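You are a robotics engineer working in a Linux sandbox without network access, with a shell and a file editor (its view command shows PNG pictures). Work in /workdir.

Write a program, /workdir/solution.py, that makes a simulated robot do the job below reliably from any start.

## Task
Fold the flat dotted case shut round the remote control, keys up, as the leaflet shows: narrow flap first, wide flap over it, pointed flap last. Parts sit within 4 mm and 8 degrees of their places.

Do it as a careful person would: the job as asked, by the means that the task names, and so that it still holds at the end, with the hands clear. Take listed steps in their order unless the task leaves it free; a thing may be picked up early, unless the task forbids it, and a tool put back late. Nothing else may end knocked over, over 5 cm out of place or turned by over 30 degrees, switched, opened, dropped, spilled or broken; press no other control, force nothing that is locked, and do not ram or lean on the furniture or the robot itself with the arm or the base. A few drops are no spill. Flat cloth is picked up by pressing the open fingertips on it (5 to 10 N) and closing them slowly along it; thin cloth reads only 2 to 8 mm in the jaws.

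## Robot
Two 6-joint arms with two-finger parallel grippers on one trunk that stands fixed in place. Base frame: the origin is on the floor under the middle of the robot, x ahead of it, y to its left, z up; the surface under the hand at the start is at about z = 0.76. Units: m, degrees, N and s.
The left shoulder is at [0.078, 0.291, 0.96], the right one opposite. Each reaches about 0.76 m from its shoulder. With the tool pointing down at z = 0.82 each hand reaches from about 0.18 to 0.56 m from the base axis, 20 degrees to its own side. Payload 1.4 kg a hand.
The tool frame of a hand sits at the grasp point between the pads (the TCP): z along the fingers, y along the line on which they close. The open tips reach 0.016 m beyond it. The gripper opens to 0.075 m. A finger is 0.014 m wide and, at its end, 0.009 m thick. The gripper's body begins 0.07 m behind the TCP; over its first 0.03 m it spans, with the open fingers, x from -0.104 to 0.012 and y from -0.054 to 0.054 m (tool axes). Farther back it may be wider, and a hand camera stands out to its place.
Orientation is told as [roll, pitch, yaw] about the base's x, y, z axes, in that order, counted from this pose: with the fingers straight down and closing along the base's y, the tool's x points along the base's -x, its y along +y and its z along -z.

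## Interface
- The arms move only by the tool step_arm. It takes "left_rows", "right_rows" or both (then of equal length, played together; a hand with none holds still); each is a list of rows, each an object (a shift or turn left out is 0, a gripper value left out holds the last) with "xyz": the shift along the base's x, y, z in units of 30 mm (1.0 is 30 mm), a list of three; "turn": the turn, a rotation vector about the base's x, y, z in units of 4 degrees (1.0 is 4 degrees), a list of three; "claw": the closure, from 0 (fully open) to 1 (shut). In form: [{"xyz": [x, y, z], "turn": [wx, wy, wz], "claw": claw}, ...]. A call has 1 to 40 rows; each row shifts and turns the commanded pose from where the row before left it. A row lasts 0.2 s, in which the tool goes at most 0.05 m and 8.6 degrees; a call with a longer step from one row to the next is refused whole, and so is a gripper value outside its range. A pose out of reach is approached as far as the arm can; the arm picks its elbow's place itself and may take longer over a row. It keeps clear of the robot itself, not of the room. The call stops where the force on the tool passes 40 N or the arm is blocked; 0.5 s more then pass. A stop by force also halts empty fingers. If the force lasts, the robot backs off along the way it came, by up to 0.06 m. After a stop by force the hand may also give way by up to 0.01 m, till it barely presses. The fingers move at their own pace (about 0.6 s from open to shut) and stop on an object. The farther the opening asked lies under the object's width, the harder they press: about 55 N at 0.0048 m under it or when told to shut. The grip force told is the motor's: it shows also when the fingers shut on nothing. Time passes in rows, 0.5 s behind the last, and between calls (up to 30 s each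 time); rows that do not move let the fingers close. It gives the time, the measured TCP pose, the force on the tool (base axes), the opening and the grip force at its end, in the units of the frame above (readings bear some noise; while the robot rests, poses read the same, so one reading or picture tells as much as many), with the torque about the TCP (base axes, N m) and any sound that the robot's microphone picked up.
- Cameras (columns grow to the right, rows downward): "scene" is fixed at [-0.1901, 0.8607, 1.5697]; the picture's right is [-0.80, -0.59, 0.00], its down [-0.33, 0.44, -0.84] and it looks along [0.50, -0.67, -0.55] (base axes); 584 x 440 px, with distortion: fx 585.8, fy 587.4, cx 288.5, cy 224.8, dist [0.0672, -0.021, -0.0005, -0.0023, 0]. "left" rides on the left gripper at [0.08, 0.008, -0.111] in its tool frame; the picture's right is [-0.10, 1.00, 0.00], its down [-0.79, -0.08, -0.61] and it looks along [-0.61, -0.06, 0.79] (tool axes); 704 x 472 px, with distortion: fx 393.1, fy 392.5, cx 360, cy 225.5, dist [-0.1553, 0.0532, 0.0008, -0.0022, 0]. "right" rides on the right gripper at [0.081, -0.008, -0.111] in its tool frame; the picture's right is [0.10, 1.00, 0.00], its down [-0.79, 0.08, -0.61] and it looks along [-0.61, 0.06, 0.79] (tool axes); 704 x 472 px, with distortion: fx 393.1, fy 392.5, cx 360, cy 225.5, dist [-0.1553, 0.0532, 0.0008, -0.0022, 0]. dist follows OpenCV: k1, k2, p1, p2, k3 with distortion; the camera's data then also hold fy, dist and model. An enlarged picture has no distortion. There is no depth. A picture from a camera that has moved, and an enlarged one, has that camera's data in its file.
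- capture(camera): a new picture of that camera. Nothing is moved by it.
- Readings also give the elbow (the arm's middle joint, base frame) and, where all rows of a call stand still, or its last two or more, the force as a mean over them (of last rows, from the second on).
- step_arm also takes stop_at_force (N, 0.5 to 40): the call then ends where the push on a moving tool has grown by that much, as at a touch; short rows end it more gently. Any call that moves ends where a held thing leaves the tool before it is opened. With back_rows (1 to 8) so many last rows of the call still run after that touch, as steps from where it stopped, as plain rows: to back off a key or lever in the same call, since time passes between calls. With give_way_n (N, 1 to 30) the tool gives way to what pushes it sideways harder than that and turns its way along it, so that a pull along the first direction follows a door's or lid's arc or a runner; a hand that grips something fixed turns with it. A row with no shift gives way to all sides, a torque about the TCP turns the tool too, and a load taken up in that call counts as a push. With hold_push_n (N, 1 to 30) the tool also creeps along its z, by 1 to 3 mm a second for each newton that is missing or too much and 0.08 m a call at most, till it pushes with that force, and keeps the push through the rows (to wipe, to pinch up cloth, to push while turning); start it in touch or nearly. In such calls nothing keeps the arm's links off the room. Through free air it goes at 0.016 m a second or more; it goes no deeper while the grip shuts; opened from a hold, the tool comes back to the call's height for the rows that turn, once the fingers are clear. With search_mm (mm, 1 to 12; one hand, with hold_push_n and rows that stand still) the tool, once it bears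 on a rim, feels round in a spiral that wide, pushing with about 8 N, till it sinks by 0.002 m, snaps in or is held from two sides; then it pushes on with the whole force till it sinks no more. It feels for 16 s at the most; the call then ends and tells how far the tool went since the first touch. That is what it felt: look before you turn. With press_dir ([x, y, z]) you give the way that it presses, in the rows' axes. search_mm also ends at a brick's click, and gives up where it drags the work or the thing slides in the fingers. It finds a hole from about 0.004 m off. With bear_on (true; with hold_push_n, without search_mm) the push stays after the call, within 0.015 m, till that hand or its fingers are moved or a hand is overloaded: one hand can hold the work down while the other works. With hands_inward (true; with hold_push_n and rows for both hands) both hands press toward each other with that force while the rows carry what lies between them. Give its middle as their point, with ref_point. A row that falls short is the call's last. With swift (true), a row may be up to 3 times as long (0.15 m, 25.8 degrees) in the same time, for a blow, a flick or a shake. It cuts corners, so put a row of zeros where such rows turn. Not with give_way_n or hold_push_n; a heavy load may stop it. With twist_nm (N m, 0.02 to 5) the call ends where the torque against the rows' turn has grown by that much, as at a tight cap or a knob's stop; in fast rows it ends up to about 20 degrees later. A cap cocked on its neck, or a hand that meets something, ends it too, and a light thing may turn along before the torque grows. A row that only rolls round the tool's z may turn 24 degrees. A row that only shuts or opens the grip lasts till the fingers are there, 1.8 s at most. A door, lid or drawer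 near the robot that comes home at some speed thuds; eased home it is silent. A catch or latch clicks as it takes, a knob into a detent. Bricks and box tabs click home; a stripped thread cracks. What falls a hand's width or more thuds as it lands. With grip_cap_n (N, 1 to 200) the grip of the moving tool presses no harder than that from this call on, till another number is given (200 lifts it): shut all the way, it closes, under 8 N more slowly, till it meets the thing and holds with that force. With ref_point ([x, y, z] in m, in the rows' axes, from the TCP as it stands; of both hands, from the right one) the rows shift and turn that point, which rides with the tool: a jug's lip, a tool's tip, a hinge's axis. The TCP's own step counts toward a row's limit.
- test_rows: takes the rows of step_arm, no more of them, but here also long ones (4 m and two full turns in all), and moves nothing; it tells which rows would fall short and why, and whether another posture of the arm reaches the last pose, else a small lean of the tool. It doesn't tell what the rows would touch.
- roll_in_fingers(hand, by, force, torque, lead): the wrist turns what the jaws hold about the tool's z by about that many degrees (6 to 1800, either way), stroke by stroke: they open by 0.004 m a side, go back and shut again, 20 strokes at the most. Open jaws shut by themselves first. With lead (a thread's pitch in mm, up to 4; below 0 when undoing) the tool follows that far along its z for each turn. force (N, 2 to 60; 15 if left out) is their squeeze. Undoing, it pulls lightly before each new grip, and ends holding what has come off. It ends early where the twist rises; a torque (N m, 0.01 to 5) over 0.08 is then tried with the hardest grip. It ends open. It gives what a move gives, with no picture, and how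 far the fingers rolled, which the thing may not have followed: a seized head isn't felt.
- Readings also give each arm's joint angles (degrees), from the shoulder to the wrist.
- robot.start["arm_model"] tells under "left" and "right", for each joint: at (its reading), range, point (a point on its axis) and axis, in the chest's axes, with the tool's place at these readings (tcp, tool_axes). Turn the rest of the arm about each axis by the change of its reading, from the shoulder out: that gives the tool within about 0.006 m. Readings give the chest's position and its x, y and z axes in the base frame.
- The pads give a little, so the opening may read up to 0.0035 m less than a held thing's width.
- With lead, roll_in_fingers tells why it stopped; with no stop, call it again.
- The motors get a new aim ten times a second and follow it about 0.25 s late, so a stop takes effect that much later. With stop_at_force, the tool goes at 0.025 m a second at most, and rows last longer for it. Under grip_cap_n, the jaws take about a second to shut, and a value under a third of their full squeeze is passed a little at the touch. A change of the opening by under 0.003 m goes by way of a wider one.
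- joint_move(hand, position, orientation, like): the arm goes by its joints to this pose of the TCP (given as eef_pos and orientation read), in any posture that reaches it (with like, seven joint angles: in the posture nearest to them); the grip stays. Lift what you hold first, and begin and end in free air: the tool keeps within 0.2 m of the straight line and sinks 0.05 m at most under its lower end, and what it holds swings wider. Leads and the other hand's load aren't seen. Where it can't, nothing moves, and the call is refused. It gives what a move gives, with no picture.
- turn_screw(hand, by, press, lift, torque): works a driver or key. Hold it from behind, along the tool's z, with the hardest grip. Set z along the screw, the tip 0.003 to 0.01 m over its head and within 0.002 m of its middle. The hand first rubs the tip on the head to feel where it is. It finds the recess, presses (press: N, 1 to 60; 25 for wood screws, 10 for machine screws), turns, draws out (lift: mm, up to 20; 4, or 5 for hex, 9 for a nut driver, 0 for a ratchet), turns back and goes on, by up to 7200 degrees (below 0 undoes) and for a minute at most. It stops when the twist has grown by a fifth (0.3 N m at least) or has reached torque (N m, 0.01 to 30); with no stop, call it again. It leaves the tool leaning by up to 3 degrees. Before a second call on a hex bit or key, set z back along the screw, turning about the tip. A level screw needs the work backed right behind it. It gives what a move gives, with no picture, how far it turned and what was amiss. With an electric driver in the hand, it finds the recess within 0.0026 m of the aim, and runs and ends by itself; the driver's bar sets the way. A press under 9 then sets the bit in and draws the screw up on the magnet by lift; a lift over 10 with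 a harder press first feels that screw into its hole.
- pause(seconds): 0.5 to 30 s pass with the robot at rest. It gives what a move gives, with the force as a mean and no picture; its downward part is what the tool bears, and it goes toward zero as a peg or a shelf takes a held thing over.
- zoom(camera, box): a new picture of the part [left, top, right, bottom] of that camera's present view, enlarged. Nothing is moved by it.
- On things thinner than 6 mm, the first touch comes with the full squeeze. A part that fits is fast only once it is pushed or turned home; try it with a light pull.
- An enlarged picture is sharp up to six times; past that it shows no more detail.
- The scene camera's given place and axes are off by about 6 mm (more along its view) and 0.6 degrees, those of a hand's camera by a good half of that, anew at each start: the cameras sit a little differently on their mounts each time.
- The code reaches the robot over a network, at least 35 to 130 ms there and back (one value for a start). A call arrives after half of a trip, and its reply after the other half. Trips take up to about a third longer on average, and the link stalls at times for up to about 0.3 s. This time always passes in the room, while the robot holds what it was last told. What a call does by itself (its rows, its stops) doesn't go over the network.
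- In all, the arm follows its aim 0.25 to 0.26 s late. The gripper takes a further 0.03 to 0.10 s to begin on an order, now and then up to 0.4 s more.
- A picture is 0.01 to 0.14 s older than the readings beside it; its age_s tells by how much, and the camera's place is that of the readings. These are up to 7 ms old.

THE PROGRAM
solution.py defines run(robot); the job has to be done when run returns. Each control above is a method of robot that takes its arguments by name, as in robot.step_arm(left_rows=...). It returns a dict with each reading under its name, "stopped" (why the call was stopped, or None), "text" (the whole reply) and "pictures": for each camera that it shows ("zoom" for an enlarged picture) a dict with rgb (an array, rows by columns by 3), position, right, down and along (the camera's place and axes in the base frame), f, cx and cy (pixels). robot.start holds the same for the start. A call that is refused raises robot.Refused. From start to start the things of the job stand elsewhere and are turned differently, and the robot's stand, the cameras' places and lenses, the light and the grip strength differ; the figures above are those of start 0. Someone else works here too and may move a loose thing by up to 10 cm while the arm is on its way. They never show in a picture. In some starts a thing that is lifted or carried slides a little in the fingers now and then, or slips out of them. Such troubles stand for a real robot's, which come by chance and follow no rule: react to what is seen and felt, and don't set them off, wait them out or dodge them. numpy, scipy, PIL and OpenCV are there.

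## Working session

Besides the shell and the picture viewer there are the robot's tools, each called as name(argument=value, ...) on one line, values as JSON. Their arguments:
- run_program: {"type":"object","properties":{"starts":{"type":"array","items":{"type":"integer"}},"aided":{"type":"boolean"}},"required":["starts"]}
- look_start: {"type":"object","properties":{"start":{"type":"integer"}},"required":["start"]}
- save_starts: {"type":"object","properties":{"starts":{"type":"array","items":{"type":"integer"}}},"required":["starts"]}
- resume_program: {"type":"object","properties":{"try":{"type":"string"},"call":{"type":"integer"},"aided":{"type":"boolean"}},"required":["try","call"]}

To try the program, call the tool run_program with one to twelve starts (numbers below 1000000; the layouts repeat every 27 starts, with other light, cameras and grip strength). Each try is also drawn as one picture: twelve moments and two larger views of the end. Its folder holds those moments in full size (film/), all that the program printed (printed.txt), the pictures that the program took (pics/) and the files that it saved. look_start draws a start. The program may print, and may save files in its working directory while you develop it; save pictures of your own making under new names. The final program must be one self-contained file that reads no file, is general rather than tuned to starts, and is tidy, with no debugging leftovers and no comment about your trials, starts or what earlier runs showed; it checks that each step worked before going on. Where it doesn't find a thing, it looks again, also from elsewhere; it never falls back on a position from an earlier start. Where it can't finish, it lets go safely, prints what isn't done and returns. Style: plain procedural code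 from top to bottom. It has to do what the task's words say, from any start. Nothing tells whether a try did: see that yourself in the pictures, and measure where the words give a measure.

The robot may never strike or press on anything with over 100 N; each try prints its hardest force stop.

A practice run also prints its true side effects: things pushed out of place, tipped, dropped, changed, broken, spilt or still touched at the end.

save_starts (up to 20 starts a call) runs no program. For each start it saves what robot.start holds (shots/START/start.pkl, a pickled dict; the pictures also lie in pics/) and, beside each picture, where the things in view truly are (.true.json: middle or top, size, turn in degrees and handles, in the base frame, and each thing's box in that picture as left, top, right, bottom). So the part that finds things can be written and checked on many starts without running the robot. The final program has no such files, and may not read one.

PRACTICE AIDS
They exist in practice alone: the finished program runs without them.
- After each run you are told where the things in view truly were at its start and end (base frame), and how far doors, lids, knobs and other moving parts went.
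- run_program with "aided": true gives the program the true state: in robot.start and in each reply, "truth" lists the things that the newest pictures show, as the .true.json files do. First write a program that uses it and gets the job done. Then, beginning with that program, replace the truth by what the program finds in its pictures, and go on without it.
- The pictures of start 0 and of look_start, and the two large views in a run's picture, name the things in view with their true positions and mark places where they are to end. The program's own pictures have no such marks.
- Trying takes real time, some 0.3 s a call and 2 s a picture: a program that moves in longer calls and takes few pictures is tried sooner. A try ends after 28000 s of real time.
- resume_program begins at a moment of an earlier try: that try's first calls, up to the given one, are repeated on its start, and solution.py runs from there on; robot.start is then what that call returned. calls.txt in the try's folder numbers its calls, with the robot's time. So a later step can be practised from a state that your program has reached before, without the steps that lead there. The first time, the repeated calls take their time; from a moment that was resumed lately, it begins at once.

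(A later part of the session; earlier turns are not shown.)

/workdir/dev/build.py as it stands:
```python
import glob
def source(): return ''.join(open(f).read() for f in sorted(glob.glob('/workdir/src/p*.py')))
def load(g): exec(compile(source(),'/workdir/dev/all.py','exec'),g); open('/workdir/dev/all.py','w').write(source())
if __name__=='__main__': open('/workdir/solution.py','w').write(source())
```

```bash
cd /workdir; dev/L 036_start11 | awk '/> push short/{c++} c>=1' | head -70
```

```text
#251 t926 > push short end 93 0.005
  #252 l 22 T 92 92 92 89 10 8 13 c 361,72,762,66,t0 r 3,1,4,0,t0 F [1. 0. 0.] w 74.9
  #253 r 14 T 92 92 92 89 10 8 13 c 361,72,762,66,t0 r 3,1,4,0,t0 F [ 0. -0.  0.] w 0.0
#254 case r True 0.84 n73 mis 0.03 f3 E 88 94 91 89 12 9 13 c 358,75,67 r 2.8,0.3,3.2,0.5 | T 92 92 92 89 10 8 13 c 361,72,762,66,t0 r 3,1,4,0,t0
   plan fold the short end: right ease 1.00 cost 0.00 q [ 35.  27. 125.  16.  82.  60.]
  #255 r 11 T 92 92 92 89 10 8 13 c 361,72,762,66,t0 r 3,1,4,0,t0 F [-1. -1.  3.] w 0.0
  #256 r 2 T 92 92 92 89 10 8 13 c 361,72,762,66,t0 r 3,1,4,0,t0 F [-1. -3.  5.] w 0.0
     ~ [-5.989   0.1028  0.8826] 0.5
  #257 r 2 T 92 92 92 89 10 8 13 c 361,72,762,66,t0 r 3,1,4,0,t0 F [-0. -5.  6.] w 0.0
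     ~ [-5.6356  0.1208  0.9481] 0.5
  #258 r 2 T 92 92 92 89 10 8 13 c 361,72,762,66,t0 r 3,1,4,0,t0 F [ 0. -5.  7.] w 0.0
     ~ [-5.399   0.2539  1.2848] 1.2
  #259 r 2 T 92 92 92 89 10 8 13 c 361,72,762,66,t0 r 3,1,4,0,t0 F [-0. -7.  8.] w 0.0
     ~ [-5.1796  0.415   1.5199] 1.7
  #260 r 2 T 92 92 92 89 10 8 13 c 361,72,762,66,t0 r 3,1,4,0,t0 F [ 0. -8.  7.] w 0.0
     ~ [-4.9014  0.4264  1.7082] 2.6
  #261 r 2 T 92 92 92 89 10 8 13 c 361,72,762,66,t0 r 3,1,4,0,t0 F [ -2. -10.  13.] w 0.0
     ~ [-10.4998   0.3888   1.5643] 3.9
  #262 r 2 T 92 92 92 89 31 8 13 c 373,99,762,66,t0 r -3,1,4,0,t0 F [-1.  0.  1.] w 0.0
     ~ [34.8842 -2.374  15.1108] 12.8
  #263 r 2 T 92 92 92 89 31 8 13 c 373,99,762,66,t0 r -3,1,4,0,t0 F [-0.  0.  1.] w 0.0
     ~ [6.3974 2.6117 3.6059] 6.5
  #264 r 2 T 92 92 92 89 31 8 13 c 373,99,762,66,t0 r -3,1,4,0,t0 F [-1.  0.  0.] w 0.0
     ~ [1.9406 0.2009 2.0542] 3.9
  #265 r 2 T 92 92 92 89 31 8 13 c 373,99,762,66,t0 r -3,1,4,0,t0 F [-0.  0.  0.] w 0.0
     ~ [-2.1097  0.3695 -0.9224] 3.4
  #266 r 2 T 92 92 92 89 31 8 13 c 373,99,762,66,t0 r -3,1,4,0,t0 F [-1. -0. -0.] w 0.0
     ~ [-0.8027 -0.9998  0.0111] 3.4
  #267 r 2 T 92 92 92 89 31 8 13 c 373,99,762,66,t0 r -3,1,4,0,t0 F [-1. -0. -0.] w 0.0
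     ~ [-0.6605  1.1807  0.0373] 3.3
  #268 r 2 T 92 92 92 89 31 8 13 c 373,99,762,66,t0 r -3,1,4,0,t0 F [-0. -0.  0.] w 0.0
     ~ [ 0.3488 -0.4061  1.5011] 3.8
  #269 r 2 T 92 92 92 89 31 8 13 c 373,99,762,66,t0 r -3,1,4,0,t0 F [-1.  1.  1.] w 0.0
     ~ [-2.1533  0.5648  0.201 ] 3.7
  #270 r 2 T 92 92 92 89 31 8 13 c 373,99,762,66,t0 r -3,1,4,0,t0 F [ 1. -0. -0.] w 0.0
     ~ [ 0.6612 -0.3429  0.4759] 5.1
  #271 r 2 T 92 92 92 89 31 8 13 c 373,99,762,66,t0 r -3,1,4,0,t0 F [ 0. -0. -0.] w 0.0
     ~ [-1.8125  1.0476  0.519 ] 5.0
  #272 r 2 T 92 92 92 89 31 8 13 c 373,99,762,66,t0 r -3,1,4,0,t0 F [ 0. -0.  0.] w 0.0
     ~ [-0.9111  0.5217  0.82  ] 5.2
  #273 r 2 T 92 92 92 89 31 8 13 c 373,99,762,66,t0 r -3,1,4,0,t0 F [-0.  0. -0.] w 0.0
     ~ [ 2.137   0.5816 -0.1239] 4.1
  #274 r 6 T 92 92 92 89 31 8 13 c 373,99,762,66,t0 r -3,1,4,0,t0 F [-1. -1. -0.] w 0.0
  #275 r 10 T 92 92 92 89 31 8 13 c 373,99,762,66,t0 r -3,1,4,0,t0 F [-1. -1.  0.] w 75.0
#276 case r True 0.90 n78 mis 0.03 f7 E 88 94 92 88 32 8 12 c 371,102,67 r 2.8,0.3,3.2,0.5 | T 92 92 92 89 31 8 13 c 373,99,762,66,t0 r -3,1,4,0,t0
#276 t996 > push short end 94 0.005
  #277 r 10 T 92 92 92 89 31 8 13 c 373,99,762,66,t0 r -3,1,4,0,t0 F [ 0.  1. -0.] w 0.0
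#278 case r True 0.92 n89 mis 0.02 f2 E 88 94 92 88 31 8 13 c 371,101,66 r 2.8,0.3,3.2,0.5 | T 92 92 92 89 31 8 13 c 373,99,762,66,t0 r -3,1,4,0,t0
   plan fold the short end: right ease 1.00 cost 0.00 q [ 38.  30. 117.  19.  83.  63.]
  #279 r 9 T 92 92 92 89 31 8 13 c 373,99,762,66,t0 r -3,1,4,0,t0 F [-1. -1. -1.] w 0.0
  #280 r 2 T 92 92 92 89 31 8 13 c 373,99,762,66,t0 r -3,1,4,0,t0 F [ 1. -1. -1.] w 0.0
     ~ [ 1.3628 -0.8027  0.8211] 0.9
  #281 r 2 T 92 92 92 89 32 8 13 c 373,99,762,66,t0 r -3,1,4,0,t0 F [-0. -1.  0.] w 0.0
     ~ [-2.5316  1.2253 -1.0102] 1.0
  #282 r 2 T 92 92 92 89 47 8 13 c 374,100,762,66,t0 r -3,2,4,0,t0 F [ 0. -0.  1.] w 0.0
     ~ [-0.6174 -0.3048 -0.2811] 1.4
  #283 r 2 T 92 92 92 89 50 8 13 c 374,100,762,66,t0 r -3,2,4,0,t0 F [-1. -0. -0.] w 0.0
     ~ [-1.5711 -0.2023 -2.1767] 1.4
  #284 r 2 T 92 92 92 89 65 7 13 c 374,100,762,66,t0 r -3,2,4,0,t0 F [-0. -1. -1.] w 0.0
     ~ [ 1.6206 -0.8836  0.4349] 1.7
  #285 r 2 T 92 92 92 89 70 7 12 c 374,100,762,66,t0 r -3,2,4,0,t0 F [-0. -1.  1.] w 0.0
     ~ [ 0.4751 -0.3206  0.1912] 1.6
  #286 r 2 T 92 92 92 89 78 7 12 c 374,100,762,66,t0 r -3,2,4,0,t0 F [-0. -1. -0.] w 0.0
     ~ [ 0.3948 -0.1732  1.0183] 1.8
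  #287 r 2 T 92 92 92 89 83 7 12 c 374,100,762,66,t0 r -3,2,4,0,t0 F [-0. -0. -0.] w 0.0
     ~ [-1.0553  0.7996  0.3116] 1.9
  #288 r 2 T 92 92 92 89 90 7 12 c 374,100,762,66,t0 r -3,2,4,0,t0 F [-0. -0. -1.] w 0.0
     ~ [-1.2194  0.4345  0.2713] 2.6
  #289 r 2 T 92 92 92 89 91 7 12 c 374,100,762,66,t0 r -3,2,4,0,t0 F [-1. -0. -0.] w 0.0
     ~ [-2.9605  0.703  -0.2707] 2.9
```

```bash
cd /workdir; for s in 14 16 18 19 21; do echo == $s; dev/L 036_start$s | awk '/> push short/{c++} c==1' | grep -v '^#[0-9]* case' | awk '/^  #/{if(p)print p; p=$1" se="$9" c="$13" F"$17$18$19$20; next} /~/{p=p" "$0; next} {print}END{print p}' | tr -s ' ' | cut -c1-110 | sed -n 4,17p; done
```

```text
== 14
#220 se=14 c=380,46,762,59,t0 F[-1.0.0.]w
#222 se=14 c=380,46,762,59,t0 F[-1.-3.6.]w
#223 se=14 c=380,46,762,59,t0 F[-1.-3.6.]w ~ [-7.4369 1.3042 -0.511 ] 0.9
#224 se=14 c=380,46,762,59,t0 F[-1.-4.7.]w ~ [-7.002 1.3246 -0.2359] 1.1
#225 se=14 c=380,46,762,59,t0 F[-2.-4.5.]w ~ [-6.4912 1.3263 -0.1509] 1.2
#226 se=14 c=380,46,762,59,t0 F[-2.-6.10.]w ~ [-6.191 1.6448 -0.1699] 1.4
#227 se=14 c=380,46,762,59,t0 F[-3.-7.10.]w ~ [-5.9353 1.7164 -0.0644] 1.6
#228 se=14 c=380,46,762,59,t0 F[-4.-11.11.] ~ [-11.8483 1.7983 -0.2245] 2.6
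#229 se=14 c=380,46,762,59,t0 F[-4.-9.9.]w ~ [-12.7731 1.8213 -2.9602] 3.2
#230 se=29 c=394,66,762,60,t0 F[-1.-0.0.]w ~ [48.0149 -9.8768 20.3872] 14.4
#231 se=29 c=394,66,762,60,t0 F[0.2.0.]w ~ [15.4436 -1.3756 9.6013] 7.5
#232 se=29 c=394,66,762,60,t0 F[0.0.-0.] ~ [-4.1052 2.9203 -2.6948] 2.4
#233 se=29 c=394,66,762,60,t0 F[0.0.0.]w ~ [-3.0244 0.9963 -2.4983] 2.5
#234 se=29 c=394,66,762,60,t0 F[-1.-1.-1.]w ~ [-0.5195 0.4035 0.1369] 2.6
== 16
#251 se=12 c=365,-39,762,52,t0 F[-0.-2.5.]w
#252 se=12 c=365,-39,762,52,t0 F[-2.-0.5.]w ~ [-4.8503 2.6791 -1.4222] 0.9
#253 se=12 c=365,-39,762,52,t0 F[-0.-1.4.]w ~ [-3.1684 1.6661 -1.3958] 0.7
#254 se=12 c=365,-39,762,52,t0 F[-2.-1.1.]w ~ [-3.1549 1.6074 -1.444 ] 0.9
#255 se=12 c=365,-39,762,52,t0 F[-2.-2.2.]w ~ [-3.0675 1.4103 -1.4403] 1.3
#256 se=12 c=365,-39,762,52,t0 F[-2.-0.1.]w ~ [-2.8552 1.6229 -1.4667] 1.5
#257 se=12 c=365,-39,762,52,t0 F[-2.-2.3.]w ~ [-9.1231 2.1843 -1.9763] 1.5
#258 se=21 c=373,-32,762,53,t0 F[-1.-0.-0.]w ~ [ 7.4298 -4.3874 -0.778 ] 1.2
#259 se=26 c=373,-32,762,53,t0 F[-0.-0.0.]w ~ [ 6.2174 -2.5529 -1.126 ] 0.6
#260 se=26 c=373,-32,762,53,t0 F[-1.-0.0.]w ~ [ 1.44 -1.4626 -1.9446] 1.8
#261 se=26 c=373,-32,762,53,t0 F[-0.-0.-0.]w ~ [-0.8953 0.2462 -2.2256] 2.9
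#262 se=26 c=373,-32,762,53,t0 F[-0.-0.-0.]w ~ [-0.7611 -0.0374 -0.6967] 3.2
#263 se=26 c=373,-32,762,53,t0 F[0.-0.0.] ~ [ 0.0489 1.8646 -1.2317] 3.3
#264 se=26 c=373,-32,762,53,t0 F[-0.-1.-0.]w ~ [-0.8001 0.542 -1.5226] 3.1
== 18
#268 se=14 c=426,78,762,-147,t0 F[0.0.-0.]
#269 se=14 c=426,78,762,-147,t0 F[-0.1.1.]w ~ [-4.2159 2.0586 1.2071] 0.3
#270 se=14 c=426,78,762,-147,t0 F[2.1.0.]w ~ [-3.9913 2.0328 1.2117] 0.3
#271 se=14 c=426,78,762,-147,t0 F[1.1.1.]w ~ [-3.757 2. 1.1065] 0.4
#272 se=14 c=426,78,762,-147,t0 F[2.1.1.]w ~ [-3.7803 1.8428 0.9186] 0.3
#273 se=14 c=426,78,762,-147,t0 F[2.2.1.]w ~ [-3.5017 1.9029 0.9239] 0.3
#274 se=14 c=426,78,762,-147,t0 F[3.0.1.]w ~ [-2.8915 0.1754 0.4375] 1.8
#275 se=13 c=424,77,762,-147,t0 F[2.0.0.]w ~ [ 1.694 -2.0324 -3.7178] 3.1
#276 se=15 c=411,71,762,-145,t0 F[0.1.-0.] ~ [14.1963 -7.9411 -6.614 ] 6.6
#277 se=17 c=411,71,762,-145,t0 F[-0.0.0.]w ~ [3.7542 0.6068 1.9881] 5.1
#278 se=17 c=411,71,762,-145,t0 F[-2.0.-0.]w ~ [ 0.4559 0.3449 -0.928 ] 5.1
#279 se=17 c=411,71,762,-145,t0 F[-1.0.0.]w ~ [ 0.9304 -1.7382 -3.1429] 6.0
#280 se=17 c=411,71,762,-145,t0 F[-0.-2.-0.]w ~ [-0.8349 1.0409 0.4432] 6.4
#281 se=17 c=411,71,762,-145,t0 F[-0.-0.0.]w ~ [-0.4542 1.0685 -0.0152] 7.3
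== 19
 plan fold the short end: left ease 1.00 cost 0.67 q [11. 63. 62. 37. 65. 48.]
#246 se=14 c=453,28,762,-147,t0 F[-1.-0.-0.]w
#248 se=14 c=453,28,762,-147,t0 F[-0.-0.0.]w
#249 se=14 c=453,28,762,-147,t0 F[-0.1.1.]w ~ [-4.492 -0.8569 -0.7321] 0.5
#250 se=14 c=453,28,762,-147,t0 F[1.-0.0.] ~ [-0.5607 0.9834 -0.385 ] 0.9
#251 se=14 c=453,28,762,-147,t0 F[1.1.0.]w ~ [-2.0888 0.442 -0.4028] 1.8
#252 se=18 c=452,28,762,-147,t0 F[-1.0.-0.]w ~ [ 0.1758 -1.4732 -2.921 ] 2.6
#253 se=32 c=451,27,762,-147,t0 F[1.0.0.]w ~ [ 2.0461 -0.3732 -0.8293] 3.5
#254 se=33 c=451,27,762,-147,t0 F[-0.1.-1.]w ~ [ 0.778 -0.698 -3.8017] 3.6
#255 se=43 c=451,27,762,-147,t0 F[-1.0.1.]w ~ [0.2362 1.4175 1.6645] 4.3
#256 se=47 c=451,27,762,-147,t0 F[0.0.-0.] ~ [-1.8414 1.4065 4.3908] 4.8
#257 se=47 c=451,27,762,-147,t0 F[0.0.0.]w ~ [-1.3546 1.2377 1.4995] 5.4
#258 se=48 c=451,27,762,-147,t0 F[2.1.1.]w ~ [-3.9107 1.6246 -0.0671] 5.5
#259 se=55 c=450,26,762,-147,t0 F[3.0.2.]w ~ [-4.2044 1.3604 0.2879] 6.2
== 21
#284 se=14 c=448,31,762,-130,t0 F[-2.0.6.]w
#285 se=14 c=448,31,762,-130,t0 F[-1.1.3.]w ~ [-4.7398 -0.0905 0.3127] 0.5
#286 se=14 c=448,31,762,-130,t0 F[2.2.3.]w ~ [-4.5184 0.0014 0.305 ] 0.6
#287 se=14 c=448,31,762,-130,t0 F[2.2.2.]w ~ [-4.1644 0.1246 0.4454] 0.7
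#288 se=14 c=447,30,762,-131,t0 F[0.1.1.]w ~ [7.9414 1.9864 0.5015] 1.3
#289 se=14 c=447,30,762,-131,t0 F[-0.-0.0.]w ~ [5.1072 0.6735 0.2079] 0.9
#290 se=14 c=447,30,762,-131,t0 F[1.0.2.]w ~ [-1.426 0.6614 -0.2709] 0.9
#291 se=14 c=446,30,762,-130,t0 F[-1.0.-0.]w ~ [ 0.1716 -0.9861 -3.9705] 1.5
#292 se=20 c=445,29,762,-130,t0 F[-2.1.0.]w ~ [ 0.3423 -3.066 -3.0657] 2.4
#293 se=27 c=445,29,762,-130,t0 F[-0.1.-0.]w ~ [-1.2148 -0.8982 0.4402] 2.4
#294 se=30 c=444,29,762,-130,t0 F[0.0.0.]w ~ [-1.0693 0.6211 0.0645] 2.6
#295 se=30 c=444,29,762,-130,t0 F[0.1.0.]w ~ [-3.5667 0.6687 -2.9425] 2.7
#296 se=28 c=443,27,762,-129,t0 F[-0.0.-0.]w ~ [ 2.144 -0.7147 -1.9568] 3.8
#297 se=28 c=443,27,762,-129,t0 F[-1.0.0.]w ~ [0.1787 0.5966 2.2078] 4.0
```

```bash
cd /workdir; cat dev/hook.py; cat dev/wrapper.py; for b in 031 032 033 034 035; do dev/S $b | grep -o '^0[0-9_a-z]*\|pSE:[0-9]*' | tr '\n' ' '; echo; done
```

```text
import sys,pickle,time,traceback,copy; sys.path.insert(0,'/workdir/dev')
import numpy as np, build
np.set_printoptions(precision=1,suppress=True,linewidth=200)
NAMES=['narrow side','narrow flap','wide side','wide flap','short end','head end','pointed flap']
class Spy:
    def __init__(s,r,g):
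        s.r=r; s.g=g; s.start=r.start; s.Refused=r.Refused; s.n=0; s.truth={}; s.f=open('log.txt','w'); s.note(r.start); s.verbose=0; s.t0=time.time()
    def log(s,*a): print(*a,file=s.f,flush=True)
    def note(s,r):
        for t in r.get('truth',[]) or []: s.truth[t['name']]=t
    def angles(s): return np.array([s.truth.get('remote case '+n,{}).get('now',np.nan) for n in NAMES])
    def case(s):
        import data; return data.true_x(s.truth)
    def state(s):
        if 'red dotted remote case' not in s.truth: return ''
        t=s.truth['red dotted remote case']; x=s.case(); r=s.truth.get('remote control',{})
        return 'T '+' '.join(f'{a:.0f}' for a in s.angles())+f" c {x[0]*1000:.0f},{x[1]*1000:.0f},{t['centre'][2]*1000:.0f},{x[5]:.0f},t{t['tilt']} r {x[13]*1000:.0f},{x[14]*1000:.0f},{x[15]*1000:.0f},{(x[18]+90)%180-90:.0f},t{r.get('tilt')}"
    def __getattr__(s,k):
        def call(**kw):
            r=getattr(s.r,k)(**kw); s.n+=1; s.note(r)
            ex=[l for l in r['text'].split('\n') if not l.startswith(('time_s','left_','right_','chest')) and 'joints allow' not in l and l.strip()]
            if ex and k=='step_arm' or r.get('stopped'): s.log(f'  #{s.n} !',r.get('stopped'),ex)
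            if s.verbose and k=='step_arm':
                h='left' if 'left_rows' in kw else 'right'; s.log(f'  #{s.n}',h[0],len(kw[h+'_rows']),s.state(),'F',np.array(r[h+'_force']).round(),f"w {r[h+'_grip_width']*1000:.1f}")
            if k in('capture','zoom'):
                st=s.g['st']; pickle.dump(dict(name=kw['camera'],pic=list(r['pictures'].values())[0],reply={a:b for a,b in st.reply.items() if a not in('pictures','truth')},st={a:copy.deepcopy(b) for a,b in vars(st).items() if a not in('robot','reply','pics','pic')},truth=dict(s.truth)),open(f'p{s.n:03d}.pkl','wb'))
            return r
        return call
    def est(s):
        g=s.g; st=g['st']; x=st.x; R=g['euler'](x[3:6]); Rr,at=g['frames'](x)[8]; rel=(at-x[:3])@R*1000
        out='E '+' '.join(f'{a:.0f}' for a in x[6:13])+f' c {x[0]*1000:.0f},{x[1]*1000:.0f},{x[5]:.0f}'
        if 8 in st.present: out+=f" r {rel[0]:.1f},{rel[1]:.1f},{rel[2]:.1f},{(g['heading'](Rr[:,0])-x[5]+180)%360-180:.1f}"
        return out
    def save(s,name='state'):
        pickle.dump({a:b for a,b in vars(s.g['st']).items() if a not in('robot',)}|dict(truth=s.truth,reply={a:b for a,b in s.g['st'].reply.items() if a!='pictures'}),open(f'{name}.pkl','wb'))
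def install(g,robot,names=()):
    spy=Spy(robot,g); seen={}
    def wrapf(n,f):
        def w(*a,**k):
            spy.log(f'#{spy.n} t{time.time()-spy.t0:.0f} > {n}',*[g['NAME'][b] if isinstance(b,int) and i==0 else b for i,b in enumerate(a) if isinstance(b,(str,int,float,np.ndarray))])
            return f(*a,**k)
        return w
    def wrapm(n,f):
        def w(pic,*a,**k):
            seen.clear(); seen['fits']=0; t0=time.time(); r=f(pic,*a,**k); res=seen.get('r'); ex=''
            if n=='match_case':
                c=g['colour_clues'](pic); ex="mis %.2f"%g['misfit'](pic,c,g['st'].x)[0] if c else ''
            spy.log(f'#{spy.n}',n[6:],pic.name[0],r,f'{res.share:.2f} n{res.met.sum():.0f}' if res else '',ex,f"f{seen['fits']}",spy.est(),'|',spy.state())
            return r
        return w
    ad=g['adopt']; fe=g['fit_edges']
    def adopt(r): seen['r']=r; ad(r)
    def fit_edges(*a): seen['fits']=seen.get('fits',0)+1; return fe(*a)
    g['adopt']=adopt; g['fit_edges']=fit_edges
    for n in names: g[n]=wrapf(n,g[n])
    for n in('match_case','match_remote'): g[n]=wrapm(n,g[n])
    gl=g['glide']
    def glide(hand,poses,*a,**k):
        r=gl(hand,poses,*a,**k)
        if k.get('free') is False and spy.verbose: spy.log('     miss(case axes)',(g['tool_now'](hand)[0]-poses[-1][0])@g['euler'](g['st'].x[3:6])*1000)
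        return r
    g['glide']=glide
    nd=g['nudge']
    def nudge(hand,pose):
        nd(hand,pose); p,R=g['tool_now'](hand)
        spy.log('     ~',(p+R[:,2]*0.016-pose[0]-pose[1][:,2]*0.016)@g['euler'](g['st'].x[3:6])*1000,f"{np.linalg.norm(g['spin_between'](R,pose[1])):.1f}")
    g['nudge']=nudge
    g['print']=lambda *a:(spy.log('PRINT',*a),print(*a))
    ap=g['approach']
    def approach(mk,what,*a,**k):
        p=ap(mk,what,*a,**k)
        spy.log(f'   plan {what}: {p.hand} ease {p.ease:.2f} cost {p.cost:.2f} q',g['inverse'](p.hand,*p.poses[1]).round()); return p
    g['approach']=approach
    return spy
import sys; sys.path.insert(0,'/workdir/dev')
import build,hook,traceback; build.load(globals())
real_run=run
def run(robot):
    spy=hook.install(globals(),robot,['look_at_remote','rake','drag','carry_remote','push','carry','squeeze','choose_place']); spy.verbose=1
    try:
        real_run(spy)
    except Exception: spy.log(traceback.format_exc())
    spy.save()
031_start11 
032_start11 
033_start11 033_start14 033_start16 033_start18 033_start19 pSE:91 033_start21 pSE:64 pSE:64 pSE:91 
```

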